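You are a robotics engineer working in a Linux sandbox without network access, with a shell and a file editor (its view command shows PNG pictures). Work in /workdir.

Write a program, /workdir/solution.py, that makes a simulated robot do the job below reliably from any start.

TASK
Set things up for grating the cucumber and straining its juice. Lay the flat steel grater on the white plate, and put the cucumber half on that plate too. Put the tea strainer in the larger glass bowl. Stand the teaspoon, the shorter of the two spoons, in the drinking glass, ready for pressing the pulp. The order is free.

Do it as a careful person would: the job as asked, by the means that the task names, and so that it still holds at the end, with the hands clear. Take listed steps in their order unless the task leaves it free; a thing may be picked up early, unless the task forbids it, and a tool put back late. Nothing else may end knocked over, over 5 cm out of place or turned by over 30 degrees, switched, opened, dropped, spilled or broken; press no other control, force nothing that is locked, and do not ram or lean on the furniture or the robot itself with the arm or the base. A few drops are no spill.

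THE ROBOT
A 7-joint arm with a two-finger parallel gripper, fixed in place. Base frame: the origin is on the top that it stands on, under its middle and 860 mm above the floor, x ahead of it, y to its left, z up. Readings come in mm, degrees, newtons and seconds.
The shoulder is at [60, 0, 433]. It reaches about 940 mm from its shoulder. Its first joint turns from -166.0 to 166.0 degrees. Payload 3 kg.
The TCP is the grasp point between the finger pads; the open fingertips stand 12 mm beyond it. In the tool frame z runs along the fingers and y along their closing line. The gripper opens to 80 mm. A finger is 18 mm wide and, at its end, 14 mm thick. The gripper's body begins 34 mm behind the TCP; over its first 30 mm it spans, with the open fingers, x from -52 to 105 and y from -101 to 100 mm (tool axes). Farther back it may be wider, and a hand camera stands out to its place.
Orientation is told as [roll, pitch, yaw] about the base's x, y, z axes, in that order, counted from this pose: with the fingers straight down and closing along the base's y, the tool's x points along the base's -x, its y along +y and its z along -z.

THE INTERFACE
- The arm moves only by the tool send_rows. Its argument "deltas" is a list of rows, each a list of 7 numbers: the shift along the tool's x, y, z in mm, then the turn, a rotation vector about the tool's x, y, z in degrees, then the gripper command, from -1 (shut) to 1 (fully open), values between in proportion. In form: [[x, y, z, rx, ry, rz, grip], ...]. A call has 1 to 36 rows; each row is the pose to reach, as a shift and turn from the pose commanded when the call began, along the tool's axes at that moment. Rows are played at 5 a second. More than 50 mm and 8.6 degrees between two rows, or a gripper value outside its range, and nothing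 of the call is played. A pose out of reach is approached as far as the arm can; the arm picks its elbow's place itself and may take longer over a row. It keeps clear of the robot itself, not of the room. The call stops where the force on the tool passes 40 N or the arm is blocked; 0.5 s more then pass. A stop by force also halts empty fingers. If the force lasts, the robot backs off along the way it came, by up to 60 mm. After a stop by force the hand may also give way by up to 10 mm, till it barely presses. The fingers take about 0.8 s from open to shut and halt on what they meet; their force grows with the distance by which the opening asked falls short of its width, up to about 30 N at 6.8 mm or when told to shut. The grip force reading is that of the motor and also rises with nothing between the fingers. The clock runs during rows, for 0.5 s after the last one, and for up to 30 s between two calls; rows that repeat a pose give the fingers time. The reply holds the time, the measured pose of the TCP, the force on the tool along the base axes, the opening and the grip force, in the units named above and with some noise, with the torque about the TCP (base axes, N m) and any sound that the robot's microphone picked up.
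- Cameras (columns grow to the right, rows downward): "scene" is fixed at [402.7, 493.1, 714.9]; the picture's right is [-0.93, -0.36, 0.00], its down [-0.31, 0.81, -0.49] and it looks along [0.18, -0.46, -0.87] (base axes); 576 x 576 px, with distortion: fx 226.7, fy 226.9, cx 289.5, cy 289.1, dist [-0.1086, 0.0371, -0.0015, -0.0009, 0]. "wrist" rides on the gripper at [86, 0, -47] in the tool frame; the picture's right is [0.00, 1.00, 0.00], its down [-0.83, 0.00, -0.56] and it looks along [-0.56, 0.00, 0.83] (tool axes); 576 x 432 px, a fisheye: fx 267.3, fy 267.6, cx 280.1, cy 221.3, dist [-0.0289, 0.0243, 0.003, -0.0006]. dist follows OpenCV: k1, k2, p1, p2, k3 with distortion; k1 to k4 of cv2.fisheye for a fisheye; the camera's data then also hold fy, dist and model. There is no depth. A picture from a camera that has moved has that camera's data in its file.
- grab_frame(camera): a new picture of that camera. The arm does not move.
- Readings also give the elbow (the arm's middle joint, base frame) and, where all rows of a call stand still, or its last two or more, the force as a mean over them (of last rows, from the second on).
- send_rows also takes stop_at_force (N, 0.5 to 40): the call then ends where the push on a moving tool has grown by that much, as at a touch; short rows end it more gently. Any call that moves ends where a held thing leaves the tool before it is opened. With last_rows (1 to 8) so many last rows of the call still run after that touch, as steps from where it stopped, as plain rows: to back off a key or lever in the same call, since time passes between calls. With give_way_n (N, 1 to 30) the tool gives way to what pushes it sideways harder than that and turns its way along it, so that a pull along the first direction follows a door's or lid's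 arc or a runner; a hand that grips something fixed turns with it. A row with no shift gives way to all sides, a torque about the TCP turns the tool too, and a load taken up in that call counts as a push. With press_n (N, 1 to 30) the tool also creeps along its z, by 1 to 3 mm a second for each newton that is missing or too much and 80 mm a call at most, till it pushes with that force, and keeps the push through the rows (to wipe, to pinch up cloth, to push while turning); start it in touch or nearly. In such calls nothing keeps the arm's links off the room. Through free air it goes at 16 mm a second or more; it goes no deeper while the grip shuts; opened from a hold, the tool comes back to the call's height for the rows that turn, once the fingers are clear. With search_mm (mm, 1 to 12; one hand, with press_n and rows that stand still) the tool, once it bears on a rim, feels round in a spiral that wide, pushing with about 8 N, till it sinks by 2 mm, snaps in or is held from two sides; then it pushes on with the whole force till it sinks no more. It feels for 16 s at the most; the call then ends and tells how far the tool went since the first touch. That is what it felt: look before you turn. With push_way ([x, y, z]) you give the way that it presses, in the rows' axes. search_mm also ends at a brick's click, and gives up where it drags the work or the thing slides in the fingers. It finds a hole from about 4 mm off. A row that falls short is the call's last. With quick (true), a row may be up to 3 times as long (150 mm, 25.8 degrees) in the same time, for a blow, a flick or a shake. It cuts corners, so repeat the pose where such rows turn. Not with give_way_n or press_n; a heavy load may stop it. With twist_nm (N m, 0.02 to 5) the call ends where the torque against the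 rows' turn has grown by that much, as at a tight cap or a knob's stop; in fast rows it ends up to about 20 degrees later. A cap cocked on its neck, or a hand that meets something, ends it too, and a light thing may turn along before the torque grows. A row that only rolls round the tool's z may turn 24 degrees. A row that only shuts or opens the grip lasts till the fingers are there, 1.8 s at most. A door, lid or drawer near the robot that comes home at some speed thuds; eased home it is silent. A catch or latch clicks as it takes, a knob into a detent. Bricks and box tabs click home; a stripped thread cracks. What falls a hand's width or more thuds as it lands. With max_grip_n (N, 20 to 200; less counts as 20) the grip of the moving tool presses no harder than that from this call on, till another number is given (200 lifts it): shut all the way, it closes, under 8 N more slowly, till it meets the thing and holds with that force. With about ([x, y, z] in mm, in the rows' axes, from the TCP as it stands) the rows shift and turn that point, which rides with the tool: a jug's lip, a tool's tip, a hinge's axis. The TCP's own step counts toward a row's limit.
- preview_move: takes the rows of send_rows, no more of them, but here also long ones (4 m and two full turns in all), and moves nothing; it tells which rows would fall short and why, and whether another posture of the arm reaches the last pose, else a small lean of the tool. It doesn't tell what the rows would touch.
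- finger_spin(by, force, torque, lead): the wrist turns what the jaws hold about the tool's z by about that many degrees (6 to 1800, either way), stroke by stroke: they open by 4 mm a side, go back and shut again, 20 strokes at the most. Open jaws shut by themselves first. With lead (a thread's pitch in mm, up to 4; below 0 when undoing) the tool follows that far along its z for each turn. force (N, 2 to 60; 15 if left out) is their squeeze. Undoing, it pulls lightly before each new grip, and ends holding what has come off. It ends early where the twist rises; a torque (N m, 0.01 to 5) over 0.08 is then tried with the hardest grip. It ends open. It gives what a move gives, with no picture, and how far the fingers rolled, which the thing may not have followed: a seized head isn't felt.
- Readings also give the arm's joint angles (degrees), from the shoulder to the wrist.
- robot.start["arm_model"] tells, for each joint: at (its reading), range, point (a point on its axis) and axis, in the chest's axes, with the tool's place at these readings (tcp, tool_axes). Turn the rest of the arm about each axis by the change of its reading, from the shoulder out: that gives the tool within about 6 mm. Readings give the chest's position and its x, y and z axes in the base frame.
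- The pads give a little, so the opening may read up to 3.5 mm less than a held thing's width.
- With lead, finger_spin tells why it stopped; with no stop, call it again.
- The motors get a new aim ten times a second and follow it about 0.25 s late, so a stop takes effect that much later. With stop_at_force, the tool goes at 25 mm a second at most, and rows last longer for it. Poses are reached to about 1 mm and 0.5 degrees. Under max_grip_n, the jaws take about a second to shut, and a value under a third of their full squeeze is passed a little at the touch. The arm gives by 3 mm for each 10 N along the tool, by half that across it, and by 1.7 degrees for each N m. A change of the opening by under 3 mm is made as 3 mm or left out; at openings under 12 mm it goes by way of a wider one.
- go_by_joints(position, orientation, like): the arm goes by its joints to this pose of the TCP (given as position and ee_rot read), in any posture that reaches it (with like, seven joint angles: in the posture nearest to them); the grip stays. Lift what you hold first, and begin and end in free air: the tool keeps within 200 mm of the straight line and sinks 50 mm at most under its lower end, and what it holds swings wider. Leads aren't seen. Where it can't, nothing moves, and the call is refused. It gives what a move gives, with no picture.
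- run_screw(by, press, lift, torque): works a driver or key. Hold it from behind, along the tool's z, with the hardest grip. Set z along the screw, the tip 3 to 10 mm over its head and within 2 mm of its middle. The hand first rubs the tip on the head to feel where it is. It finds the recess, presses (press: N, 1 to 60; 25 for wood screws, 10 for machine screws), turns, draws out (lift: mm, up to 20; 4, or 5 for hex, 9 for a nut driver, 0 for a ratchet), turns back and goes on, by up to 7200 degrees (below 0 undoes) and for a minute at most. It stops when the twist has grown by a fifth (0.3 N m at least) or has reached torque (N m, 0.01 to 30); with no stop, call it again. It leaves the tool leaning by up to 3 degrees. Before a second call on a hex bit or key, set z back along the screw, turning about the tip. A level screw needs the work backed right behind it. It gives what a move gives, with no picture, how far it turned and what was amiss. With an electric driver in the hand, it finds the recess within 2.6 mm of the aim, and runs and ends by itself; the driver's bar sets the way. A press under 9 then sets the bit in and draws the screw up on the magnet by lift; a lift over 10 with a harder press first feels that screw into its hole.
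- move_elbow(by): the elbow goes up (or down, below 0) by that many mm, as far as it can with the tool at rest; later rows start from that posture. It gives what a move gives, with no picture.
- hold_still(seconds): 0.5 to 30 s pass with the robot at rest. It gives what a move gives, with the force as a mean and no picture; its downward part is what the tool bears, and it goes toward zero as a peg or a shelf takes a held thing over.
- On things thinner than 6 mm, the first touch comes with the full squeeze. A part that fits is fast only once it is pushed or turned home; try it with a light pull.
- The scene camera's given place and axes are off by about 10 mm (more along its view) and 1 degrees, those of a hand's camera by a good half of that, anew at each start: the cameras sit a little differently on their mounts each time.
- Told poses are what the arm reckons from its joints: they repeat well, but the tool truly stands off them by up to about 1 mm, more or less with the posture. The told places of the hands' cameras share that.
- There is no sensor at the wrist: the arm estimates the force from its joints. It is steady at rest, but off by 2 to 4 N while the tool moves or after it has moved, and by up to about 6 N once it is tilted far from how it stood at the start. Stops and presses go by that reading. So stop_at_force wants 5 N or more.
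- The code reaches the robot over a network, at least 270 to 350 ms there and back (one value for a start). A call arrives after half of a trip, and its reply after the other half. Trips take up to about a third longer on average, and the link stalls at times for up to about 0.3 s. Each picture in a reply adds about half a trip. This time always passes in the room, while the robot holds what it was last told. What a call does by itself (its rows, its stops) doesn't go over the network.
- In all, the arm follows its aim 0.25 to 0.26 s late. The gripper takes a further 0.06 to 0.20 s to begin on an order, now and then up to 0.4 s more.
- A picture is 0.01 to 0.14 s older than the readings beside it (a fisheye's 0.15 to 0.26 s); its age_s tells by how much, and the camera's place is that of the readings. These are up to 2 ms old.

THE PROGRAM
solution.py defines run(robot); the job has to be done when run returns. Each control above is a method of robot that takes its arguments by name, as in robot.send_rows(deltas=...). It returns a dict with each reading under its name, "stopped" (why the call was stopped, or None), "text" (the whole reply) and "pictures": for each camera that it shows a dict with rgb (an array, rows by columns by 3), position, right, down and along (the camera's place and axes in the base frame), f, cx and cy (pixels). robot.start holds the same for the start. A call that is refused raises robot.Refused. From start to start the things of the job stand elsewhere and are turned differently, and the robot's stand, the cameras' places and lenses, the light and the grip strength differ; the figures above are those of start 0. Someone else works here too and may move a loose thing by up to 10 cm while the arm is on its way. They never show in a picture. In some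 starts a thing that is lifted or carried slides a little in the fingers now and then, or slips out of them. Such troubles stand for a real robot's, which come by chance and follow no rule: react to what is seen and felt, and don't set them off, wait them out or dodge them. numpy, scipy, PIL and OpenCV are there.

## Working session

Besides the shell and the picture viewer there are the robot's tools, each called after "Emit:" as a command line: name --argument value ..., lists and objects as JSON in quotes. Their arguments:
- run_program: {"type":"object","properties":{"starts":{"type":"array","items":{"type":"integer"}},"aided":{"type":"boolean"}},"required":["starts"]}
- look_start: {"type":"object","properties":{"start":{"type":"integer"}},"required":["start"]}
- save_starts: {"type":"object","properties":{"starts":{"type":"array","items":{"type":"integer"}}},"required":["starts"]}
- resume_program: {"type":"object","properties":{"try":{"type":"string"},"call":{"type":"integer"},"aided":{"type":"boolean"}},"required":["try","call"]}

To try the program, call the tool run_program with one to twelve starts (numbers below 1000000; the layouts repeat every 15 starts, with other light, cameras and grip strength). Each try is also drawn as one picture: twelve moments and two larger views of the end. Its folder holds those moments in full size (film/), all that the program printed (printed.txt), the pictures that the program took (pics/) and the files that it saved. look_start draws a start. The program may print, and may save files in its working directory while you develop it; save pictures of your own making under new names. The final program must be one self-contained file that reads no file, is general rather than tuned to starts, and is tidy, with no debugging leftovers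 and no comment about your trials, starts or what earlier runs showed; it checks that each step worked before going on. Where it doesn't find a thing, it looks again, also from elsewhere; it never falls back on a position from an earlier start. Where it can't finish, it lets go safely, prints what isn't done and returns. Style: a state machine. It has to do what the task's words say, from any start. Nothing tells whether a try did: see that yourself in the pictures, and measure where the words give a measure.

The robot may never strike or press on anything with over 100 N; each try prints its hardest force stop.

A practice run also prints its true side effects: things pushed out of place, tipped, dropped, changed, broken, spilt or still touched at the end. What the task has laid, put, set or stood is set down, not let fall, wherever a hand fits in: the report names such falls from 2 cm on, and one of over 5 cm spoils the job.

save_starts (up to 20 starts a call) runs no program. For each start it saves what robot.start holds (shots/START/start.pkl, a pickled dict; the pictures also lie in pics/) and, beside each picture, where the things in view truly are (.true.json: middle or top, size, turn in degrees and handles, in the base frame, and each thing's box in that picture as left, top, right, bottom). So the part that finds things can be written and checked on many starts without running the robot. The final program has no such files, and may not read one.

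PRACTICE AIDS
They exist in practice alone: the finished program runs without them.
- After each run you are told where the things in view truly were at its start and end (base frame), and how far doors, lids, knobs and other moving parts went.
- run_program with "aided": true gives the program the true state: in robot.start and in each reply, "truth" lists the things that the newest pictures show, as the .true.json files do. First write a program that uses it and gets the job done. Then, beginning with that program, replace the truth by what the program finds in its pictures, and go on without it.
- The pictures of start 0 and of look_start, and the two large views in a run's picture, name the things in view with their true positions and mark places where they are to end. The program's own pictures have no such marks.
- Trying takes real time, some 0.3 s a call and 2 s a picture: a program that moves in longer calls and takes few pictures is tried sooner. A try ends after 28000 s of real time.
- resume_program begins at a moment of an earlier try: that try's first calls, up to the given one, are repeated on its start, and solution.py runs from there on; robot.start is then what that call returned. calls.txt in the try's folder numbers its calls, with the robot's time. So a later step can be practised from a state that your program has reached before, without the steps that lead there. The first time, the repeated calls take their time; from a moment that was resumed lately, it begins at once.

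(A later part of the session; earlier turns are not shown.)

```bash
cd /workdir/dev && cat s1_arm.py s2_space.py
```

```text
import itertools
from dataclasses import dataclass, field, replace
from enum import Enum, auto
from functools import lru_cache, partial

import cv2
import numpy as np
from scipy.optimize import least_squares
from scipy.sparse.csgraph import dijkstra
from scipy.spatial.transform import Rotation

# Lengths are in mm, angles in degrees, places in the base frame. The table top is z = 0.

UP = np.array([0.0, 0.0, 1.0])


# ---------------------------------------------------------------- geometry

def turn(axis, angle):
    """Rotation matrices about the x, y or z axis (0, 1, 2) for an array of angles."""
    angle = np.radians(angle)
    i, j = (axis + 1) % 3, (axis + 2) % 3
    m = np.zeros(np.shape(angle) + (3, 3))
    m[..., axis, axis] = 1
    m[..., i, i] = m[..., j, j] = np.cos(angle)
    m[..., j, i] = np.sin(angle)
    m[..., i, j] = -np.sin(angle)
    return m


def frame(place=(0, 0, 0), yaw=0.0, pitch=0.0, roll=0.0):
    """4 x 4 poses; the arguments broadcast. A positive pitch lowers the x axis."""
    axes = turn(2, yaw) @ turn(1, pitch) @ turn(0, roll)
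    place = np.asarray(place, float)
    pose = np.zeros(np.broadcast_shapes(axes.shape[:-2], place.shape[:-1]) + (4, 4))
    pose[..., :3, :3], pose[..., :3, 3], pose[..., 3, 3] = axes, place, 1
    return pose


def apply(pose, points):
    return np.asarray(points) @ np.swapaxes(pose[..., :3, :3], -1, -2) + pose[..., None, :3, 3]


def shifted(pose, by):
    pose = pose.copy()
    pose[..., :3, 3] += by
    return pose


def heading(vector):
    return np.degrees(np.arctan2(vector[..., 1], vector[..., 0]))


def unit(angle):
    return turn(2, angle)[..., 0]


def wrap(angle):
    return (angle + 180) % 360 - 180


def length(vector):
    return np.linalg.norm(vector, axis=-1)


def pose_gap(a, b):
    """Distance and angle between two poses."""
    return length(a[:3, 3] - b[:3, 3]), np.degrees(Rotation.from_matrix(a[:3, :3].T @ b[:3, :3]).magnitude())


def between(a, b, step, angle_step=6.0):
    """Poses along the straight way from a to b, the last of them b."""
    distance, angle = pose_gap(a, b)
    count = max(1, int(np.ceil(max(distance / step, angle / angle_step))))
    share = np.arange(1, count + 1)[:, None] / count
    poses = frame(a[:3, 3] + share * (b[:3, 3] - a[:3, 3]))
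    spin = Rotation.from_matrix(a[:3, :3].T @ b[:3, :3]).as_rotvec()
    poses[:, :3, :3] = a[:3, :3] @ Rotation.from_rotvec(share * spin).as_matrix()
    return poses


def through(poses, step):
    """Poses along the straight ways from each of the poses to the next."""
    return np.concatenate([between(a, b, step) for a, b in zip(poses, poses[1:])])


def combinations(*values):
    """One array for each argument; together they run through all combinations."""
    return np.array(list(itertools.product(*values)), float).T


# ---------------------------------------------------------------- the arm

SHOULDER = np.array([60.0, 0.0, 433.0])
UPPER_ARM, FOREARM, ELBOW_OFFSET, WRIST_OFFSET, TOOL_LENGTH = 316.0, 384.0, 82.5, 88.0, 207.0
LINK_STEPS = np.array([[0, 0, 0], [0, 0, 0], [ELBOW_OFFSET, 0, UPPER_ARM], [-ELBOW_OFFSET, 0, FOREARM],
                       [0, 0, 0], [-WRIST_OFFSET, 0, 0], [0, 0, TOOL_LENGTH]])
JOINT_AXES = (2, 1, 2, 1, 2, 1, 2)
JOINT_LOW = np.array([-160, -95, -160, 34, -160, -27, -203])
JOINT_HIGH = np.array([160, 95, 160, 168, 160, 150, 113])
DOWN = frame(pitch=180)
FULL_OPENING = 80.0
FINGERTIP = np.array([9.0, 14.0, 12.0])     # half its width, its thickness, its length beyond the TCP

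# Balls (x, y, z, radius) that cover the links, each in the frame of its own joint.
LINK_BALLS = {
    2: [(0, 0, 170, 65), (20, 20, 250, 68), (82, 50, 316, 62)],
    3: [(0, -50, 0, 62), (-60, -10, 70, 66), (-82, 0, 130, 62)],
    4: [(0, 0, -200, 58), (0, 45, -150, 56), (0, 75, -90, 52), (0, 80, -35, 52), (0, 78, 0, 56)],
    5: [(0, 0, 0, 58), (-45, 0, 0, 56), (-88, 0, 20, 50), (-88, 0, -35, 52)],
}
HAND_BALLS = np.array(
    [(x, y, -46, 12) for x in (-9, 9) for y in np.linspace(-90, 90, 11)]
    + [(0, y, -72, 29) for y in np.linspace(-75, 75, 5)]
    + [(0, 0, -125, 47), (0, -68, -128, 38), (0, 75, -105, 22),
       (94, 0, -59, 21), (68, 0, -76, 11), (48, 0, -87, 12), (-40, 0, -64, 19), (-40, 0, -82, 19)])


def finger_balls(opening):
    return np.array([(x, side * (opening / 2 + y), z, radius) for side in (-1, 1)
                     for x, y, z, radius in [(-3, 7, 5, 7), (3, 7, 5, 7), (0, 8, -6, 9), (0, 14, -17, 10),
                                             (0, 17, -27, 11)]])


def fingertip_corners(opening):
    x, y = combinations((-FINGERTIP[0], FINGERTIP[0]), (-opening / 2 - FINGERTIP[1], opening / 2 + FINGERTIP[1]))
    return np.column_stack([x, y, np.full(4, FINGERTIP[2])])


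def link_frames(joints):
    """The frames of the seven joints and of the TCP, for joint angles of shape (..., 7)."""
    joints = np.asarray(joints, float)
    frames = np.zeros(joints.shape[:-1] + (8, 4, 4))
    frames[..., 3, 3] = 1
    axes, place = np.eye(3), SHOULDER
    for i in range(7):
        axes = axes @ turn(JOINT_AXES[i], joints[..., i])
        frames[..., i, :3, :3], frames[..., i, :3, 3] = axes, place
        place = place + axes @ LINK_STEPS[i]
    frames[..., 7, :3, :3], frames[..., 7, :3, 3] = axes, place
    return frames


def tool_pose(joints):
    return link_frames(joints)[..., 7, :, :]


def postures(poses):
    """All postures that reach each of the poses, by steps of the last joint: (pose index, joints)."""
    last = np.arange(JOINT_LOW[6], JOINT_HIGH[6], 3.0)
    axes = poses[:, None, :3, :3] @ turn(2, -last)
    reach = poses[:, None, :3, 3] - TOOL_LENGTH * axes[..., 2] + WRIST_OFFSET * axes[..., 0] - SHOULDER
    upper, fore = np.hypot(UPPER_ARM, ELBOW_OFFSET), np.hypot(FOREARM, ELBOW_OFFSET)
    bend = ((reach ** 2).sum(-1) - upper ** 2 - fore ** 2) / (2 * upper * fore)
    q4 = np.arccos(np.clip(bend, -1, 1)) + np.arctan(ELBOW_OFFSET / UPPER_ARM) + np.arctan(ELBOW_OFFSET / FOREARM)
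    across = ELBOW_OFFSET * (np.cos(q4) - 1) - UPPER_ARM * np.sin(q4)
    along = ELBOW_OFFSET * np.sin(q4) + UPPER_ARM * np.cos(q4) + FOREARM
    local = np.einsum("nkij,nki->nkj", axes, reach)
    sine = -local[..., 1] / across
    index, k = np.nonzero((abs(bend) < 1) & (abs(sine) < 1))
    q5 = np.arcsin(sine[index, k])
    q5, index, k = np.r_[q5, np.pi - q5], np.r_[index, index], np.r_[k, k]
    q6 = np.arctan2(across[index, k] * np.cos(q5), along[index, k]) - np.arctan2(*local[index, k].T[[0, 2]])
    q4, q5, q6 = np.degrees(q4[index, k]), wrap(np.degrees(q5)), wrap(np.degrees(q6))
    m = axes[index, k] @ turn(1, -q6) @ turn(2, -q5) @ turn(1, -q4)
    sign = np.where(m[:, 2, 0] <= 0, 1, -1)
    q1 = heading(sign[:, None] * m[:, :2, 2])
    q2 = sign * np.degrees(np.arccos(np.clip(m[:, 2, 2], -1, 1)))
    q3 = np.degrees(np.arctan2(sign * m[:, 2, 1], -sign * m[:, 2, 0]))
    joints = np.column_stack([q1, q2, q3, q4, q5, q6, last[k]])
    inside = within_limits(joints)
    return index[inside], joints[inside]


def within_limits(joints, slack=0.0):
    return ((joints > JOINT_LOW - slack) & (joints < JOINT_HIGH + slack)).all(-1)


def awkwardness(joints):
    """Grows as the elbow swings aside, the wrist rolls over or a joint nears its limit."""
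    room = np.minimum(joints - JOINT_LOW, JOINT_HIGH - joints)
    swing = joints[..., 2] * np.sin(np.radians(np.maximum(abs(joints[..., 1]), 15)))
    return (swing / 25) ** 2 + (joints[..., 4] / 90) ** 2 + (np.maximum(0, 1 - room / 15) ** 2).sum(-1)


def follow(joints, poses):
    """The postures that the arm takes along rows (least joint motion), or None if it falls short."""
    joints, way = np.array(joints, float), []
    for pose in poses:
        for _ in range(4):
            frames = link_frames(joints)
            axes, tool = frames[np.arange(7), :3, JOINT_AXES], frames[7]
            jacobian = np.vstack([np.cross(axes, tool[:3, 3] - frames[:7, :3, 3]).T / 1000, axes.T])
            error = np.r_[(pose[:3, 3] - tool[:3, 3]) / 1000, cv2.Rodrigues(pose[:3, :3] @ tool[:3, :3].T)[0][:, 0]]
            if length(error) < 2e-4:
                break
            step = jacobian.T @ np.linalg.solve(jacobian @ jacobian.T + 1e-6 * np.eye(6), error)
            joints = joints + np.degrees(step)
        if length(error) > 3e-3 or not within_limits(joints, slack=3.0):
            return None
        way.append(joints)
    return np.array(way)


def arm_balls(frames):
    """Middles and radii of the balls round the links, for link frames."""
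    balls = [np.array(b, float) for b in LINK_BALLS.values()]
    middles = [apply(frames[..., i, :, :], b[:, :3]) for i, b in zip(LINK_BALLS, balls)]
    return np.concatenate(middles, -2), np.concatenate(balls)[:, 3]


# ---------------------------------------------------------------- free space

TABLE_HALF = np.array([750.0, 400.0])       # in the table's frame, y points to the wall
FLAT_THINGS = 20.0                          # always kept clear for things that are not looked for
TALL_THINGS = 95.0                          # kept clear in free moves with an empty hand
CARRY_HEIGHT = 92.0                         # a load is carried no higher than this without need
NO_LOAD = np.zeros((0, 4))


@dataclass
class Block:
    """A box in a frame, its upright edges rounded by a radius; with no size but the radius it is a cylinder."""
    pose: np.ndarray
    half: tuple
    heights: tuple
    margin: float
    radius: float = 0.0

    def distance(self, points):
        local = (points - self.pose[:3, 3]) @ self.pose[:3, :3]
        x, y = abs(local[..., 0]) - self.half[0], abs(local[..., 1]) - self.half[1]
        side = np.hypot(np.maximum(x, 0), np.maximum(y, 0)) + np.minimum(np.maximum(x, y), 0) - self.radius
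        over = np.maximum(local[..., 2] - self.heights[1], self.heights[0] - local[..., 2])
        outside = np.hypot(np.maximum(side, 0), np.maximum(over, 0))
        return outside + np.minimum(np.maximum(side, over), 0) - self.margin


@dataclass
class Vessel:
    """A hollow round thing, given by the line of its inner wall as (radius, height) points."""
    middle: np.ndarray
    profile: tuple
    margin: float

    def distance(self, points):
        spot = length(points[..., :2] - self.middle[:2]) + 1j * points[..., 2]
        corners = [complex(*corner) for corner in self.profile]
        gaps = [abs(spot - a - np.clip(((spot - a) / (b - a)).real, 0, 1) * (b - a))
                for a, b in zip(corners, corners[1:])]
        return np.min(gaps, axis=0) - self.margin


def block(pose, xs, ys, heights, margin):
    return Block(pose @ frame([np.mean(xs), np.mean(ys), 0]), (np.ptp(xs) / 2, np.ptp(ys) / 2), heights, margin)


def post(place, radius, top, margin):
    return Block(frame([place[0], place[1], 0]), (0, 0), (-50, top), margin, radius)


FOOT_RADIUS = 138.0
STAND = [block(frame(), (-190, 147), (-130, 216), (68, 103), 7), post((0, 0), FOOT_RADIUS, 70, 7),
         post((-155, 170), 32, 1300, 20)]
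COLUMN = [post(SHOULDER, 85, 490, 15), block(frame(), (-95, 110), (-95, 95), (100, 220), 15)]


def furniture(table):
    """The wall with its shelf and brackets, and what stands beyond the table's two ends."""
    return [block(table, (-2000, 2000), (412, 900), (-900, 2000), 15),
            block(table, (-700, 400), (224, 450), (545, 800), 22),
            *[block(table, (x - 30, x + 65), ys, (low, 560), 22)
              for x in (-540, 220) for ys, low in (((370, 450), 355), ((320, 450), 440), ((250, 450), 500))],
            block(table, (-1500, -770), (-230, 450), (-900, 330), 15),
            block(table, (770, 1500), (-230, 450), (-900, 280), 15)]


def table_edges(table):
    x, y = TABLE_HALF
    return [block(table, xs, ys, (-900, 0), 60) for xs, ys in
            (((-2000, -x), (-2000, 2000)), ((x, 2000), (-2000, 2000)), ((-2000, 2000), (-2000, -y)))]


def clearance(obstacles, middles, radii):
    """The least free distance of balls of shape (..., n, 3) from the obstacles."""
    least = np.full(middles.shape[:-2], np.inf)
    for obstacle in obstacles if len(radii) else ():
        least = np.minimum(least, (obstacle.distance(middles) - radii).min(-1))
    return least


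@dataclass
class Space:
    """The obstacles of a move, the opening of the fingers, and balls round what they hold (tool frame).

    Zones are regions in which things may stand. In short moves at the work, fingers and load may enter them,
    and the load may touch the vessels. Berths are regions that only free moves go round. Clutter is what
    the middle of a load is not carried over, as long as there is another way.
    """
    obstacles: list
    zones: list = field(default_factory=list)
    berths: list = field(default_factory=list)
    vessels: list = field(default_factory=list)
    clutter: list = field(default_factory=list)
    opening: float = FULL_OPENING
    load: np.ndarray = field(default_factory=NO_LOAD.copy)

    def hand_room(self, poses):
        """Free distance round the hand. Fingers and load may come down to the table, the rest may not."""
        balls = np.vstack([HAND_BALLS, finger_balls(self.opening), self.load])
        middles = apply(poses, balls[:, :3])
        body, hand = middles[..., :len(HAND_BALLS), :], slice(len(balls) - len(self.load))
        return np.minimum.reduce([clearance(self.obstacles + STAND + COLUMN, middles, balls[:, 3]),
                                  clearance(self.vessels, middles[..., hand, :], balls[hand, 3]),
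                                  clearance(self.zones, body, HAND_BALLS[:, 3]),
                                  (body[..., 2] - HAND_BALLS[:, 3]).min(-1) - FLAT_THINGS])

    def load_room(self, obstacles, poses):
        return clearance(obstacles, apply(poses, self.load[:, :3]), self.load[:, 3])

    def load_middle(self, poses):
        return apply(poses, self.load[:, :3].sum(0, keepdims=True) / max(len(self.load), 1))

    def clutter_room(self, regions, poses):
        return clearance(regions, self.load_middle(poses), np.array([25.0]))

    def floor(self, places):
        """The height of what lies under the places: the floor of a vessel, or the table."""
        heights = np.zeros(len(places))
        for vessel in self.vessels:
            heights[length(places[:, :2] - vessel.middle[:2]) < vessel.profile[-1][0]] = vessel.profile[0][1]
        return heights

    def arm_room(self, joints):
        middles, radii = arm_balls(link_frames(joints))
        outer = slice(-len(LINK_BALLS[4]) - len(LINK_BALLS[5]), None)
        return np.minimum.reduce([clearance(self.obstacles + self.zones + self.vessels + STAND, middles, radii),
                                  clearance(COLUMN, middles[..., outer, :], radii[outer]),
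                                  (middles[..., 2] - radii).min(-1) - FLAT_THINGS])

    def travel_room(self, joints):
        """Free distances for free moves, in columns: from obstacles, zones, berths, things on the table, clutter."""
        poses, balls = tool_pose(joints), np.vstack([HAND_BALLS, finger_balls(self.opening), self.load])
        middles, radii = apply(poses, balls[:, :3]), balls[:, 3]
        return np.stack([np.minimum(clearance(self.obstacles + STAND + COLUMN, middles, radii), self.arm_room(joints)),
                         clearance(self.zones, middles, radii), clearance(self.berths, middles, radii),
                         (middles[..., 2] - radii).min(-1) - (FLAT_THINGS if len(self.load) else TALL_THINGS),
                         self.clutter_room(self.clutter, poses)], -1)

    def way_from(self, joints, poses):
        """The posture at the end of a free way along the poses, or None."""
        way = follow(joints, poses)
        if way is None or min(self.hand_room(poses).min(), self.arm_room(way).min()) < 0:
            return None
        return way[-1]

    def best_postures(self, poses, near, tries=10):
        """For each pose its cheapest free posture and the cost of that, which is infinite if there is none."""
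        best, costs = np.zeros((len(poses), 7)), np.full(len(poses), np.inf)
        index, joints = postures(poses)
        cost = awkwardness(joints) + 0.3 * length(joints - near) / 90
        order = np.lexsort((cost, index))
        rank = np.arange(len(order)) - np.searchsorted(index[order], index[order])
        order = order[(rank % 2 == 0) & (rank < 2 * tries)]
        index, joints = index[order], joints[order]
        room = self.arm_room(joints)
        cost = np.where(room > 0, cost[order] + np.maximum(0, 1 - room / 30) ** 2, np.inf)
        order = np.argsort(-cost)
        best[index[order]], costs[index[order]] = joints[order], cost[order]
        return best, costs

    def waypoints(self, start, goal, count, spread):
        """Postures strewn about the way from start to goal. Some are at the height of that way, some over its ends."""
        rng, shares = np.random.default_rng(0), np.linspace(0, 1, count)[:, None]
        straight = start + shares * (goal - start)
        strewn, level = straight + rng.normal(0, spread, (count, 7)), tool_pose(straight)
        level[:, 2, 3] = np.linspace(level[0, 2, 3], level[-1, 2, 3], count)
        level[::2, :3, 3] = rng.permutation(level[::2, :3, 3])
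        level = shifted(level, spread * rng.normal(0, (5, 5, 0.4), (count, 3)))
        level, costs = self.best_postures(level, (start + goal) / 2, tries=3)
        risen = [follow(end, between(tool_pose(end), shifted(tool_pose(end), 90 * UP), 30)) for end in (start, goal)]
        return np.vstack([strewn[within_limits(strewn)], level[np.isfinite(costs)],
                          *[way for way in risen if way is not None]])

    def route(self, start, goal, margin=(15, 15, 12, 6, 10)):
        """Postures that lead from start to goal by straight, free legs in joint space, or None."""
        ends = np.array([start, goal])
        end_room, end_places = np.minimum(self.travel_room(ends), margin) - 2, tool_pose(ends)[:, :3, 3]

        def free(joints):
            away = length(tool_pose(joints)[:, None, :3, 3] - end_places)[..., None]
            return (self.travel_room(joints) > np.minimum(margin, (end_room + 0.1 * away).min(1))).all(-1)

        for count, spread, leg in ((0, 0, np.inf), (120, 12, 500), (300, 30, 70)):
            vias = self.waypoints(start, goal, count, spread) if count else ends[:0]
            nodes = np.vstack([ends, vias[free(vias)] if count else vias])
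            places = tool_pose(nodes)[:, :3, 3]
            gaps = length(nodes[:, None] - nodes) + 0.2 * length(places[:, None] - places)
            costs = 20 + gaps + gaps ** 2 / leg
            proven = set()
            for _ in range(1 + count):
                before = dijkstra(costs, indices=0, return_predecessors=True)[1]
                if before[1] < 0:
                    break
                path = [1]
                while path[0] != 0:
                    path.insert(0, before[path[0]])
                for a, b in zip(path, path[1:]):
                    if (a, b) not in proven:
                        steps = int(abs(nodes[a] - nodes[b]).max() / 1.5) + 2
                        if not free(np.linspace(nodes[a], nodes[b], steps)).all():
                            costs[a, b] = costs[b, a] = 0
                            break
                        proven.add((a, b))
                else:
                    return nodes[path[1:]]
        return None

    def careful_route(self, start, goal):
        """A route on which a load that slipped out would do least harm: as low and as clear of clutter as can be."""
        if not len(self.load):
            return self.route(start, goal)
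        ends = tool_pose([start, goal])
        clutter = [region for region in self.clutter if self.clutter_room([region], ends).min() > -20]
        height = max(self.load_middle(ends)[..., 2].max() + 3, CARRY_HEIGHT)
        for extra, shrink in ((0, 0), (0, 45), (60, 0), (60, 45), (60, 2000), (2000, 2000)):
            regions = [replace(region, margin=region.margin - shrink) for region in clutter]
            ceiling = block(frame(), (-2000, 2000), (-2000, 2000), (height + extra + 35, 9000), 0)
            route = replace(self, clutter=regions + [ceiling]).route(start, goal)
            note("route", (extra, shrink), route, self)
            if route is not None:
                return route
        return None


# ---------------------------------------------------------------- driving the arm

class Trouble(Exception):
    """A step did not come off."""


class Arm:
    """Moves the robot and keeps its newest reading and the pose that it was last told."""

    def __init__(self, robot):
        self.robot = robot
        self.grip = 1.0
        self.take(robot.start)

    def take(self, reading, told=None):
        """Notes a reply; tells whether the tool got to the pose that it was told."""
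        self.reading = reading
        roll, pitch, yaw = reading["ee_rot"]
        self.pose = frame(reading["position"], yaw, pitch, roll) @ DOWN
        self.joints = np.array(reading["joint angles"], float)
        self.width = reading["width"]
        distance, angle = pose_gap(self.pose, self.pose if told is None else told)
        arrived = not reading["stopped"] and distance < 4.0 and angle < 2.0
        self.told = told if arrived and told is not None else self.pose
        return arrived

    def play(self, poses, **options):
        """Plays the poses as rows; tells whether all of them were reached."""
        for first in range(0, len(poses), 36):
            part = np.array(poses[first:first + 36])
            steps = np.linalg.inv(self.told) @ part
            rows = np.column_stack([steps[:, :3, 3], Rotation.from_matrix(steps[:, :3, :3]).as_rotvec(degrees=True),
                                    np.full(len(part), self.grip)])
            if not self.take(self.robot.send_rows(deltas=rows.tolist(), **options), part[-1]):
                return False
        return True

    def glide(self, *goals, step=20.0, **options):
        """Goes straight from goal to goal, by so many mm a row."""
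        return self.play(through([self.told, *goals], step), **options)

    def set_opening(self, opening, **options):
        self.grip = 2 * opening / FULL_OPENING - 1
        return self.play([self.told] * 3, **options)

    def held_width(self):
        """The width of what the shut fingers hold. After a stop they are given time to finish closing."""
        if self.reading["stopped"]:
            self.set_opening(0)
        return self.width

    def swing(self, goal, space, splits=2):
        """Goes straight in joint space, in pieces short enough for the tool to keep near each chord.

        A piece that is refused is halved, and in the end played as rows.
        """
        way = np.linspace(self.joints, goal, 21)
        poses = tool_pose(way)
        places = poses[:, :3, 3]
        bulge = length(places - np.linspace(places[0], places[-1], 21)).max()
        if bulge > 120 or places[:, 2].min() < min(places[0, 2], places[-1, 2]) - 30:
            return self.swing(way[10], space, splits) and self.swing(goal, space, splits)
        angles = Rotation.from_matrix((poses[-1] @ DOWN)[:3, :3]).as_euler("xyz", degrees=True)
        try:
            return self.take(self.robot.go_by_joints(position=places[-1].tolist(), orientation=angles.tolist(),
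                                                     like=way[-1].tolist()), poses[-1])
        except self.robot.Refused:
            note("refused", splits, self.joints, way[-1], places[0], places[-1])
            if splits:
                return self.swing(way[10], space, splits - 1) and self.swing(goal, space, splits - 1)
        rows = through([self.told, *poses[4::4]], 25)
        return space.way_from(self.joints, rows) is not None and self.play(rows)

    def travel(self, goal, space):
        """Goes to a posture by a free way; tells whether it got there."""
        route = space.careful_route(self.joints, goal)
        return route is not None and all(self.swing(posture, space) for posture in route)
```

```bash
cd /workdir/dev && cat s5_models.py; cat dev_tail.py
```

```text
# ---------------------------------------------------------------- the things

GENTLE, FIRM = 20, 200      # limits of the grip force, N


@dataclass
class Grip:
    """A place where the fingers may close: along a thing's y axis, turned by yaw."""
    point: tuple
    width: float
    opening: float
    cost: float = 0.0
    yaw: float = 0.0
    for_parking: bool = False       # good only for moving the thing to where it can be taken better
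    force: float = FIRM
    twist: float = 0.0              # the fingers stand askew by so much, and turn the thing as they close

    def skewed(self, twist):
        opening = (self.width + 2 * FINGERTIP[0] * abs(unit(twist)[1]) + 12) / unit(twist)[0]
        return replace(self, twist=twist, opening=opening, cost=self.cost + abs(twist) / 20, for_parking=True)

    def turned(self, pose, share=1.0):
        """The pose of the thing once the fingers have closed, or on its way there."""
        point = apply(pose, [self.point])[0]
        return frame(point, share * self.twist) @ frame(-point) @ pose

    def parted(self):
        """The opening at which the fingers have let go."""
        return min(self.width + 14, FULL_OPENING)


@dataclass(eq=False)
class Thing:
    """A kind of thing, in its own frame as it lies on the table, and what is known of it."""
    name: str
    outline: Pattern
    least: float                    # the score from which a fit is believed
    body: Pattern = None            # where it looks busy, and where beside it the table looks calm
    balls: np.ndarray = None        # cover of a long thing: x, y, z, radius
    wall: tuple = None              # (radius, height) points of a round thing, from its floor to its rim
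    grips: tuple = ()
    pressable: np.ndarray = None    # points of its top by which it can be dragged
    ways_round: tuple = (0, 0)      # the costs of holding it with its tail, or its head (+x), before the camera
    rests: tuple = (frame(),)       # the ways in which it can lie on the table, the usual one first
    freedoms: tuple = ALL_FREEDOMS  # those that its outline tells
    swing: float = 20.0             # how far it may swing in the fingers unnoticed
    pose: np.ndarray = None         # where it was last seen,
    seen: float = 0.0               # and with what score
    vain: tuple = ()                # the camera poses from which it has been looked for in vain since,
    lost: bool = False              # and whether a whole search has failed
    handled: bool = False           # it has been in the hand, and may lie any way since
    fallen: bool = False            # it has slipped out, and has not been set down since
    placed: bool = False
    filled: bool = False

    def scores(self, poses, views):
        """How well the thing fits the views at each of the poses. Sunk or floating ones count less."""
        scores = self.outline.scores(poses, views)
        if self.body is None:
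            return scores
        heights = apply(poses, self.balls[:, :3])[..., 2] - self.balls[:, 3]
        lowest, head = heights.min(-1), heights[:, self.balls[:, 0] > 0].min(-1)
        likely = np.interp(lowest, (-14, -4), (0, 1)) * np.interp(head, (7, 25), (1, 0.75))
        return scores * np.maximum(self.body.scores(poses, views), 0) * likely

    def fit(self, pose, views, freedoms=("x", "y", "yaw"), span=3.0):
        """The best fitting pose near the given one, and its score."""
        pose = self.outline.refine(pose, views, ("x", "y") if self.wall else freedoms, span)[0]
        return pose, float(self.scores(pose[None], views)[0])

    def fit_among(self, poses, views, count=6, span=3.0):
        """The best fit in all freedoms near one of the poses, and its score."""
        poses = poses[np.argsort(-self.scores(poses, views))[:count]]
        return max((self.fit(pose, views, self.freedoms, span) for pose in poses), key=lambda fit: fit[1])

    def candidates(self, chart, attitudes, count):
        patterns = [self.outline, self.body] if self.handled and self.body is not None else [self.outline]
        return np.array([pose @ attitude for pattern in patterns for attitude in attitudes
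                         for pose in chart.search(pattern.moved(attitude), bool(self.wall), count)])

    def search(self, chart, attitudes=None, count=8):
        """Fits all over the chart, the best first, for the thing in the given attitudes or resting on the table."""
        poses = self.candidates(chart, attitudes or self.rests[:None if self.handled else 1], count)
        return sorted((self.fit(pose, best_views(chart.views, pose[:3, 3])) for pose in poses), key=lambda f: -f[1])

    def locate(self, chart, wide):
        """The best fit on the chart and its score.

        A thing that was handled may also lie on low things, and in a wide search lean against tall ones.
        """
        pose, score = self.search(chart)[0]
        if self.wall and self.pose is not None:
            stay, stay_score = self.fit(self.pose, chart.views)
            if stay_score > max(self.least, 0.6 * score):
                return stay, stay_score
        for heights in ((0, 8, 18, 30), range(0, 85, 14))[:self.handled * (1 + wide)]:
            head, tail = combinations(heights, heights) if "pitch" in self.freedoms else np.array([heights] * 2)
            slope = np.degrees(np.arcsin((tail - head) / (2 * self.outline.reach())))
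            props = frame(np.outer((head + tail) / 2, UP), 0, slope)
            attitudes = np.concatenate([props @ rest for rest in self.rests])
            propped, propped_score = self.fit_among(self.candidates(chart, attitudes, 2), chart.views)
            note("propped", self.name, propped, propped_score, score)
            if propped_score > 1.15 * score:
                pose, score = propped, propped_score
            if score > 1.5 * self.least:
                return pose, score
        if self.handled and wide and "roll" in self.freedoms:
            x, z, pitch, roll = combinations((-5, 0, 5), range(-16, 9, 8), range(-16, 17, 8), range(-30, 31, 10))
            about = frame(self.middle(pose), heading(pose[:2, 0]))
            tilts = about @ frame(np.column_stack([x, 0 * x, z]), 0, pitch, roll) @ np.linalg.inv(about)
            pose, score = max((pose, score), self.fit_among(tilts @ pose, chart.views, 8), key=lambda fit: fit[1])
        return pose, score

    def was_left_near(self, pose):
        return bool(self.handled and length(self.middle(pose) - self.middle()) < 200)

    def is_believed(self, pose, score):
        """Far from where it was, a thing has to show well. One that is found nowhere else may show poorly near there."""
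        if self.seen and length(self.middle(pose) - self.middle()) > 300:
            return score >= self.least + 0.1
        return score >= self.least * (0.5 if self.lost and self.was_left_near(pose) else 1)

    def clashes(self, pose, other):
        """Whether the thing can't lie at that pose, as the other one is there."""
        along, across, _ = abs(apply(np.linalg.inv(other.footing()), [self.middle(pose)])[0])
        if self.wall and other.wall:
            return np.hypot(along, across) < 0.8 * (self.wall[-1][0] + other.wall[-1][0])
        in_line = along < 50 and across < 10 and abs(pose[:2, 0] @ other.pose[:2, 0]) > 0.9
        return in_line and not (self.wall or other.wall)

    def middle(self, pose=None):
        return apply(self.pose if pose is None else pose, self.outline.points).mean(0)

    def skewed_grips(self):
        """Grips for when the hand has no room across the thing."""
        grips = [grip.skewed(twist) for grip in self.grips for twist in (-60, -45, -25, 25, 45, 60)
                 if not grip.for_parking]
        return [grip for grip in grips if grip.opening <= FULL_OPENING]

    def footing(self):
        """The level frame on the table under the thing."""
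        return frame(self.pose[:3, 3] * (1, 1, 0), heading(self.pose[:2, 0]))

    def view_distance(self):
        return 150 + 0.8 * self.outline.reach()

    def cover(self, pose):
        return np.column_stack([apply(pose, self.balls[:, :3]), self.balls[:, 3]])

    def obstacles(self, margin=3.0):
        """A post for a round thing, a box for each half of a long one."""
        if self.wall:
            return [post(self.pose[:3, 3], self.wall[-1][0] + 2, self.wall[-1][1], margin)]
        halves = [self.balls[self.balls[:, 0] < -8], self.balls[self.balls[:, 0] > -22]]
        return [block(self.pose, *zip((half[:, :3] - half[:, 3:]).min(0), (half[:, :3] + half[:, 3:]).max(0)), margin)
                for half in halves]


def beads(corners, radius, spacing):
    points = line(corners, spacing=spacing).points
    return np.column_stack([points, np.full(len(points), radius)])


def spoon(name, size, grips=()):
    def lifted(corners):
        return [(x, y, np.interp(x, (-50, -30, -10, 10, 24, 70), (2.5, 5.5, 9.5, 12.5, 13, 10))) for x, y in corners]

    scale = np.diag([size, size, size, 1])
    outline = (line(lifted([(-68, 3.5), (-62, 4.7), (-50, 4.5), (-30, 3.7), (-10, 2.6), (10, 2), (24, 2.5)]), 1, 5.5)
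               + line(lifted([(-69.5, 0), (-69.5, 3)]), 2)).mirrored() + oval((47.5, 0, 11.5), 22.5, 14.3, 1, 24, 4)
    calm = (line(lifted([(-68, 16), (-50, 16), (10, 16)]), -0.7, 8) + line(lifted([(-77, 1.5), (-92, 1.5)]), -3)
            + line(lifted([(26, 21), (47, 25), (68, 20), (79, 8), (80, 0)]), -1.5, 6))
    body = (line(lifted([(-66, 0), (-50, 0), (10, 0), (66, 0)]), kind="busy") + oval((47.5, 0, 11.5), 18, 11, 1, 12)
            + calm.mirrored())
    balls = np.vstack([beads(lifted([(-70, 0), (-50, 0), (10, 0), (30, 0)]), 4.5, 9),
                       [(x, y, 7, 7) for x, y in [(34, 0), (42, -7), (42, 7), (53, -7), (53, 7), (63, 0)]]])
    rests = frame(), frame((0, 0, 8), pitch=4, roll=180) @ frame((0, 0, -7))
    pressable = np.array(lifted([(x, 0) for x in (-55, -35, -15, 5, 25, 45)]))
    return Thing(name, outline.moved(scale), 0.24, body.moved(scale), balls * size, grips=grips, pressable=pressable,
                 ways_round=(3, 0), rests=rests, freedoms=ALL_FREEDOMS[:5])


def grater():
    def lifted(corners):
        return [(x, y, 2.5) for x, y in corners]

    outline = line(lifted([(-124, 0), (-121, 8), (-112, 14), (-50, 14), (-41, 9), (-19, 5), (-14, 8), (-10, 18),
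                           (-3, 28), (6, 32.5), (117.5, 32.5), (121.5, 16), (123, 0)]), spacing=7)
    body = (line(lifted([(-110, 14), (-50, 14), (-19, 5), (8, 26), (116, 26), (116, 9), (10, 9)]), 1, 12, "busy")
            + line(lifted([(-137, 0), (-115, 28), (-25, 28), (2, 45), (130, 45), (136, 0)]), -1, 12)
            + line(lifted([(-105, 0), (-55, 0)]), -1, 12))
    rim = line(lifted([(-122, 0), (-112, 12), (-50, 12), (-19, 3), (4, 30), (120, 30), (120, 0)]), spacing=18)
    balls = np.column_stack([rim.mirrored().points, np.full(2 * len(rim.points), 3.0)])
    grips = (Grip((32, 0, 2.5), 66, 80), Grip((65, 0, 2.5), 66, 80, 0.7), Grip((100, 0, 2.5), 66, 80, 2.5),
             Grip((-62, 0, 2.5), 30, 50, 2.0), Grip((-100, 0, 2.5), 30, 50, 4.0, for_parking=True))
    pressable = np.array(lifted([(x, y) for x in (20, 60, 95, 108, 117) for y in (-24, 0, 24)]
                                + [(x, 0) for x in (-20, -70, -100, -112, -119)]))
    return Thing("grater", outline.mirrored(), 0.36, body.mirrored(), balls, grips=grips, pressable=pressable,
                 ways_round=(0, 0.4), swing=8)


def strainer():
    def lifted(corners):
        return [(x, y, 24.2 + 0.255 * x) for x, y in corners]

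    wires = (line(lifted([(-92.5, 0), (-91, 5), (-85, 8.3), (-8, 6.2), (11, 9.5)]))
             + line(lifted([(80, 8), (88, 7), (90.5, 4), (90.5, 0)])))
    body = (line(lifted([(-88, 7), (11, 7), (30, 22), (60, 22), (72, 5), (35, 8)]), 1, 9, "busy")
            + line(lifted([(-104, 0), (-92, 21), (-8, 21), (20, 42), (46, 48), (75, 39), (100, 14)]), -0.8, 9))
    basket = oval(BASKET, 30, 30, count=10, pitch=-HANDLE_SLOPE).points
    balls = np.vstack([beads(lifted([(-92, y), (11, y)]), 3, 15) for y in (-6, 6)]
                      + [np.column_stack([basket, np.full(10, 5)]), [(86, 0, 46, 6), (47, 0, 22, 22)]])
    grips = [Grip(lifted([(x, 0)])[0], 17, 36, cost) for x, cost in ((-10, 0), (-25, 0.3), (-45, 1), (-65, 2))]
    grips += [Grip(tuple(BASKET + (0, 0, 1)), 70, 80, 2, yaw, True, GENTLE) for yaw in (-50, -35, 35, 50)]
    grips += [Grip(tuple(BASKET + (2, 0, -9)), 68, 80, 3, yaw, True, GENTLE) for yaw in (-55, -30, 0, 30, 55)]
    grips += [Grip(lifted([(BASKET + 33 * unit(way))[:2]])[0], 2, 26, 3, way - 90, True)
              for way in (-55, -35, 35, 55)]
    rests = frame(), frame((BASKET[0], 0, 2.5), roll=180) @ RIM_LEVEL
    pressable = np.array(lifted([(x, 0) for x in (-85, -60, -35, -10)]))
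    return Thing("tea strainer", wires.mirrored() + oval(BASKET, 35, 35, pitch=-HANDLE_SLOPE), 0.31, body.mirrored(),
                 balls, grips=tuple(grips), pressable=pressable, ways_round=(0, 1.5), rests=rests)


def cucumber():
    def lifted(corners):
        return [(x, y, 20) for x, y in corners]

    inside = line(lifted([(-31.5, 0), (-26, 9), (-16, 13), (0, 15.5), (31, 16.5), (31, 0)]), 1, 4, "green")
    outside = line(lifted([(-39, 0), (-36, 10), (-29, 17), (-16, 21), (0, 23), (44, 24.5), (48, 0)]), -0.8, 4)
    balls = np.array([(-19, 0, 20, 17), (0, 0, 20, 20), (17, 0, 20, 20), (30, -13, 20, 8), (30, 13, 20, 8)], float)
    grips = tuple(Grip((x, 0, z), 38, opening, cost, force=GENTLE) for x, z, opening, cost in
                  ((8, 21, 66, 0), (8, 27, 54, 1.5), (22, 27, 54, 2.5), (-5, 27, 54, 2.5), (-8, 20, 66, 2.5)))
    return Thing("cucumber half", (inside + outside).mirrored(), 0.6, balls=balls, grips=grips,
                 pressable=np.array([(0, 0, 37), (20, 0, 38)]), rests=(frame(), ON_CUT_END), freedoms=ALL_FREEDOMS[:4])


BASKET, HANDLE_SLOPE = np.array([44.3, 0, 35.5]), 14.3      # middle of the strainer's rim, and its slope
RIM_LEVEL = frame(pitch=HANDLE_SLOPE) @ frame(-BASKET)      # the strainer with that rim level, round the origin
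ON_CUT_END = frame((0, 0, 36), pitch=89) @ frame((0, 0, -20))       # the cucumber half standing up
SPOON_TIP = np.array([70.0, 0, 10])
BACK_ROW, JAR_HEIGHT, BOTTLE_HEIGHT = 232.0, 98.0, 155.0       # jars and a bottle stand along the wall
HANDLE_HEIGHT = 135.0       # how high a handle stands that leans in the bowl or the glass
PLATE_FLOOR, BOWL_FLOOR, GLASS_FLOOR = 7.0, 7.0, 11.0


def all_things():
    teaspoon_grips = tuple(Grip((x, 0, z), 7, 24, cost) for x, z, cost in
                           ((-48, 2.8, 0), (-38, 4.3, 0), (-27, 6.1, 0), (-17, 8.1, 0.3), (5, 11.7, 1.5)))
    things = [
        grater(), cucumber(), strainer(), spoon("teaspoon", 1, teaspoon_grips), spoon("tablespoon", 1.35),
        Thing("plate", ring(111, 19.5, count=72), 0.35, wall=((97, PLATE_FLOOR), (104, 22), (111, 22))),
        Thing("large bowl", ring(79.3, 68.5, count=72) + ring(42.5, 8, 0.4), 0.22,
              wall=((40, 7), (57, 21), (67, 36), (73, 51), (77, 69), (80, 69))),
        Thing("drinking glass", ring(38.5, 91.5) + ring(34, 10, 0.3), 0.5, wall=((31, 11), (37, 92), (40, 92))),
        Thing("small bowl", ring(49.5, 48.5), 0.35, wall=((24, 6), (42, 22), (48, 49), (50, 49))),
        Thing("dish", ring(42, 29), 0.45, wall=((24, 6), (40, 30), (43, 30))),
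        Thing("bottle", ring(8, 144, count=8, kind="pink") + ring(30, 144, -0.4, 12), 0.25, wall=((34, 153),))]
    return {thing.name: thing for thing in things}


# Each of these gives the poses in which a thing may be let go, in its target's frame, and their costs.

def grater_places():
    """The blade's end on the plate's floor and the handle on its rim, to one side to leave room."""
    yaw, side = combinations(range(0, 360, 15), (-24, 24, -34, 34))
    middles = np.column_stack([-22.4 - 0.9 * abs(side), side, 0 * side + PLATE_FLOOR + 9])
    return frame(yaw=yaw) @ frame(middles, 0, 4.2), (abs(side) - 24) / 3


def cucumber_places():
    """To one side of the plate's floor and best along its edge, to leave room."""
    way, out, yaw = combinations(range(0, 360, 20), (46, 54, 60), range(0, 360, 30))
    lying = frame(unit(way) * out[:, None] + PLATE_FLOOR * UP, way + yaw)
    standing = lying[out == 54] @ ON_CUT_END
    costs = np.r_[abs(out - 54) / 30 + abs(unit(yaw)[:, 0]), np.full(len(standing), 6)]
    return np.concatenate([lying, standing]), costs


def strainer_places():
    """The basket on the bowl's floor and the handle on its rim.

    A strainer that has turned over is stood in steeply, to sink the right way round, or else laid in as it is.
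    """
    ways = [(3, 35.5, 18.5, 0, 0), (3, 35.5, 40, 0, 4), (0, 43, 60, 0, 7), (0, 48, 75, 0, 8), (-2, 24, 27, 180, 30)]
    out, height, lean, roll, costs, yaw = np.array([(*way, yaw) for way in ways for yaw in range(0, 360, 10)]).T
    baskets = np.column_stack([out, 0 * out, BOWL_FLOOR + height])
    return frame(yaw=yaw) @ frame(baskets, 0, lean, roll) @ RIM_LEVEL, costs


def teaspoon_places():
    """The tip on the glass's floor, the handle leaning toward the rim, best as far as it will lean by itself."""
    way, lean, spin = combinations(range(0, 360, 30), (4, 12, 21, 27, 32), range(0, 360, 30))
    aside = np.maximum(81 * np.tan(np.radians(lean)) - 27, 0)
    tips = np.column_stack([aside, 0 * aside, 0 * aside + GLASS_FLOOR + 1.5])
    standing = frame(yaw=way) @ frame(tips, 0, 90 - lean) @ frame(roll=spin, pitch=3)
    return standing @ frame(-SPOON_TIP), (32 - lean) / 20


# Each of these gives the poses in which a thing comes to rest by itself in a deep target, in that target's frame.

def strainer_rests():
    yaw, out, over = combinations(range(0, 360, 3), (-12, -4, 4, 12), (0, 1))
    baskets = np.column_stack([out, 0 * out, BOWL_FLOOR + BASKET[2] - 12 * over])
    return frame(yaw=yaw) @ frame(baskets, 0, 18.5 + 8.5 * over, 180 * over) @ RIM_LEVEL


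def teaspoon_rests():
    yaw, out, over = combinations(range(0, 360, 2), (11, 14, 17), (0, 1))
    middles = np.column_stack([-out, 0 * out, 0 * out + 67])
    return frame(yaw=yaw) @ frame(middles, 0, 53 - 5 * over, 180 * over) @ frame((0, 0, -7))


@dataclass(eq=False)
class Job:
    words: str
    thing: Thing
    target: Thing
    places: tuple                   # poses in which the thing may be let go, in the target's frame, and their costs
    rise: float                     # how far over its place the thing starts down
    spot: tuple                     # the point of the thing that has to end in the target,
    room: tuple                     # within this radius and under this height
    sign: Pattern                   # what shows of the thing in the target,
    least: float                    # and the score from which that is believed
    rests: np.ndarray = None
    may_fall: bool = False          # no hand fits into the target, so a thing that has fallen in is left there
    tries: int = 0
    checked: bool = False           # the target has been looked at since anything was last taken
    misses: list = field(default_factory=list)      # the grips that have failed

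    def in_target(self, poses):
        return frame(self.target.pose[:3, 3]) @ poses

    def is_met_by(self, pose):
        spot = apply(pose, [self.spot])[0]
        return length(spot[:2] - self.target.pose[:2, 3]) < self.room[0] and spot[2] < self.room[1]

    def is_shown_met(self, views):
        """Whether the views show the thing in the target, where it was put or would come to rest. Notes its pose."""
        if self.rests is not None:
            pose, seen = self.thing.fit_among(self.in_target(self.rests), views, span=1.5)
        elif self.thing.fallen:
            return False
        else:
            pose, seen = self.thing.fit_among(self.thing.pose[None], views, span=5.0)
        score = self.sign.scores(pose[None], views)[0]
        note("placed", self, pose, score, len(views))
        if score < self.least or not self.is_met_by(pose):
            return False
        self.thing.pose, self.thing.seen = pose, seen
        return True


def all_jobs(things):
    grater, cucumber, strainer = things["grater"], things["cucumber half"], things["tea strainer"]
    spoon_head = oval((47.5, 0, 11.5), 18, 11, count=12, kind="busy") + line([(25, 0, 12), (66, 0, 8)], kind="busy")
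    return [Job("lay the grater on the plate", grater, things["plate"], grater_places(), 70,
                (0, 0, 2), (70, 30), grater.outline, 0.3),
            Job("put the cucumber half on the plate", cucumber, things["plate"], cucumber_places(), 70,
                (0, 0, 20), (82, 48), cucumber.outline, 0.55),
            Job("put the tea strainer in the larger bowl", strainer, things["large bowl"], strainer_places(), 95,
                BASKET, (28, 55), strainer.outline, 0.4, strainer_rests()),
            Job("stand the teaspoon in the glass", things["teaspoon"], things["drinking glass"], teaspoon_places(), 105,
                (47, 0, 10), (33, 55), spoon_head, 0.72, teaspoon_rests(), may_fall=True)]


# ---- dev only
import pickle, time, builtins, traceback, resource
def print(*a): builtins.print(*a,file=open("log.txt","a"))
DROPS=@DROPS@; SPOON_IN=False; FORCE_DRAG=0
NAMES={'spoon':'tablespoon','large glass bowl':'large bowl','tumbler':'drinking glass','small glass bowl':'small bowl','dip dish':'dish','rose water bottle':'bottle'}
CZ={'grater':2,'cucumber half':19,'tea strainer':24,'teaspoon':7}
TRUTH={}; REC=[]; CALLS=[0]; T0=time.time(); LASTPIC=[None]; STATE=[None]
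def r1(x): return np.round(np.asarray(x,float),1).tolist()
def r0(x): return np.round(np.asarray(x,float)).astype(int).tolist()
def terr(name,W):
    c=apply(W,[[0,0,CZ.get(name,0)]])[0]; t=TRUTH.get(name)
    s=f"{r0(c)}"+(f" y{heading(W[:2,0]):.0f} t{np.degrees(np.arccos(np.clip(W[2,2],-1,1))):.0f}" if name in CZ else '')
    if t is None: return s+f' pic {LASTPIC[0]}'
    return s+f" true {r0(t['centre'])}"+(f" y{wrap(t.get('yaw',0)+90*(name=='grater')):.0f} t{t.get('tilt')}" if name in CZ else '')+f" err {length(c[:2]-t['centre'][:2]):.1f} pic {LASTPIC[0]}"
def note(what,*a):
    if what=='state':
        p=a[1]; STATE[0]=a[0]
        print(f"== {a[0]} {p.job.thing.name if p.job else ''} call {CALLS[0]} t {p.arm.reading['t']:.0f}"+(f" real {time.time()-T0:.0f} MB {resource.getrusage(0).ru_maxrss//1000}" if a[0] in('CHOOSE','FINISH') else ''))
        if a[0]=='CHOOSE' and p.job is None:
            for n,t in p.scene.things.items(): print('   ',n,None if t.pose is None else terr(n,t.pose))
    elif what=='find':
        print('   find',a[0],'score %.2f'%a[2],terr(a[0],a[1]),'views',a[3]); REC.append(dict(what='find',name=a[0],pose=a[1],score=a[2],pic=LASTPIC[0],n=a[3]))
    elif what=='propped': print('   propped',a[0],'score %.2f (flat %.2f)'%a[2:],terr(a[0],a[1]))
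    elif what=='track': print('   track',a[0],'score %.2f seen %.2f rival %.2f at %.0f'%a[2:],terr(a[0],a[1]))
    elif what=='plan':
        p=a[1]
        if p.move is not None:
            g=np.linalg.inv(p.thing.pose)@p.move.way[-1]; z=g[:3,2]
            print('   plan',round(a[0],1),p.errand.name,r0(p.grip.point),p.grip.width,p.grip.yaw,f"a{np.degrees(np.arctan2(z[0],-z[2])):.0f} b{np.degrees(np.arcsin(z[1])):.0f} cam{'+' if g[0,0]>0 else '-'}",r0(p.move.posture),'' if p.move.drag is None else (r0(g[:3,3]),r0(p.move.drag)))
        REC.append(dict(what='plan',name=p.thing.name,poses={n:t.pose for n,t in p.scene.things.items()},joints=p.arm.joints,pic=LASTPIC[0],cost=a[0]))
    elif what=='placing':
        p=a[0]; W=p.move.way[-1]@p.scene.load.hold
        print('   placing %.1f'%p.move.cost,p.errand.name,terr(p.thing.name,W).split('true')[0],'tool tilt %.0f'%np.degrees(np.arccos(-p.move.way[-1][2,2])),'way',r0(p.move.way[:,:3,3]),'shows',p.scene.shows(p.target,p.move.way[0]))
    elif what in('down','shut'):
        p=a[0]; r=p.arm.reading; print('  ',what,'off',r1(p.arm.pose[:3,3]-p.move.way[-1][:3,3]),'F',r['wrist_force'],'w',r['width'],'gf',r['grip_force'])
    elif what=='hold':
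        L,v=a[:2]; print('   hold w',v.opening,'n',len(L.marks.points),'present %.2f best %.2f'%a[2:4],r0(a[4]),'DANGLES' if L.dangles else 'SLID' if a[3]>max(.25,1.35*a[2]) else '',terr(L.thing.name,v.tool@(a[5] if a[3]>max(.25,1.35*a[2]) else L.hold)))
    elif what=='route':
        if a[1] is None or len(a[2].load): print('   route extra',a[0],None if a[1] is None else r0(a[2].load_middle(tool_pose(a[1]))[:,0]))
    elif what=='placed':
        j=a[0]; W=a[1]; n=j.thing.name; print('   placed',n,'score %.2f'%a[2],'met',j.is_met_by(W),terr(n,W))
        REC.append(dict(what='check',name=n,pose=j.thing.pose,target=j.target.pose,pic=LASTPIC[0],n=a[3]))
    else: print('  ',what,*[r0(x) if isinstance(x,np.ndarray) else round(float(x),2) if isinstance(x,(float,np.floating)) else x for x in a])
class Spy:
    def __init__(s,r): s.r=r; s.start=r.start; s.Refused=r.Refused; s.pics=[]; s.prog=None; s.dropped={}; s.rng=np.random.default_rng(int(np.sum(r.start['pictures']['wrist']['rgb'].astype(int))) if r.start['pictures'] else 0)
    def practice_drop(s,n,k):
        # practice only: the hand itself opens partway through a move, so that the recovery can be tried
        P=s.prog; L=P.scene.load
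        if not(DROPS and L and s.dropped.get(L.thing.name,0)<DROPS): return None
        if L.thing.name=='teaspoon' and SPOON_IN:
            if not(n=='send_rows' and STATE[0]=='LOWER' and 'stop_at_force' in k): return None
        elif n=='go_by_joints' and s.rng.random()<0.4:
            q=P.arm.joints+(np.array(k['like'])-P.arm.joints)*min(1,s.rng.uniform(0.3,1.25)); T=tool_pose(q)
            try: s.r.go_by_joints(position=T[:3,3].tolist(),orientation=Rotation.from_matrix((T@DOWN)[:3,:3]).as_euler('xyz',degrees=True).tolist(),like=q.tolist())
            except s.Refused: return None
        elif n=='send_rows' and STATE[0]=='LOWER' and len(k['deltas'])>2 and s.rng.random()<0.8:
            s.r.send_rows(deltas=k['deltas'][:s.rng.integers(1,len(k['deltas']))])
        else: return None
        s.dropped[L.thing.name]=s.dropped.get(L.thing.name,0)+1
        s.r.send_rows(deltas=[[0]*6+[min(1,(P.grip.width+14)/40-1)]]*4); g=dict(s.r.send_rows(deltas=[[0]*6+[-1]]*3)); g['stopped']='practice drop'
        return g
    def __getattr__(s,n):
        def f(**k):
            CALLS[0]+=1; g=s.practice_drop(n,k) or getattr(s.r,n)(**k); L=s.prog.scene.load
            for t in g.get('truth') or []:
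                if 'centre' not in t or t['name'] in('lid','oil dropper bottle','cotton pad'): continue
                nm=NAMES.get(t['name'],t['name']); o=TRUTH.get(nm)
                if o and length(np.array(o['centre'])-t['centre'])>5 and not(L and L.thing.name==nm): print('   (truth:',nm,r0(o['centre']),'->',r0(t['centre']),'tilt',t.get('tilt'),'tcp',r0(s.prog.arm.pose[:3,3]),')')
                TRUTH[nm]=t
            if g.get('stopped'): print('   !!',n,'call',CALLS[0],g['stopped'].split(';')[0][:70],r0(g['position']),'w',g.get('width'))
            if n=='grab_frame':
                p=dict(g['pictures'][k['camera']]); p['rgb']=cv2.imencode('.png',p['rgb'])[1]; LASTPIC[0]=len(s.pics)
                s.pics.append(dict(pic=p,pose=s.prog.arm.pose,width=s.prog.arm.width,truth=g.get('truth'),call=CALLS[0]))
            return g
        return f
def run(robot):
    spy=Spy(robot); P=spy.prog=Program(spy)
    if robot.start['t']>1: P.arm.set_opening(80); P.arm.glide(shifted(P.arm.pose,100*UP))
    if FORCE_DRAG:
        plan=P.plan; P.plan=lambda errand,grips: (np.inf,errand,None,None) if P.job.tries<2 and (FORCE_DRAG==1 or P.job is not P.jobs[0]) else plan(errand,grips)
    try: P.run()
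    except Exception: print(traceback.format_exc())
    pickle.dump(dict(pics=spy.pics,rec=REC,mount=P.scene.mount,table=P.scene.table),open('rec.pkl','wb'))
```

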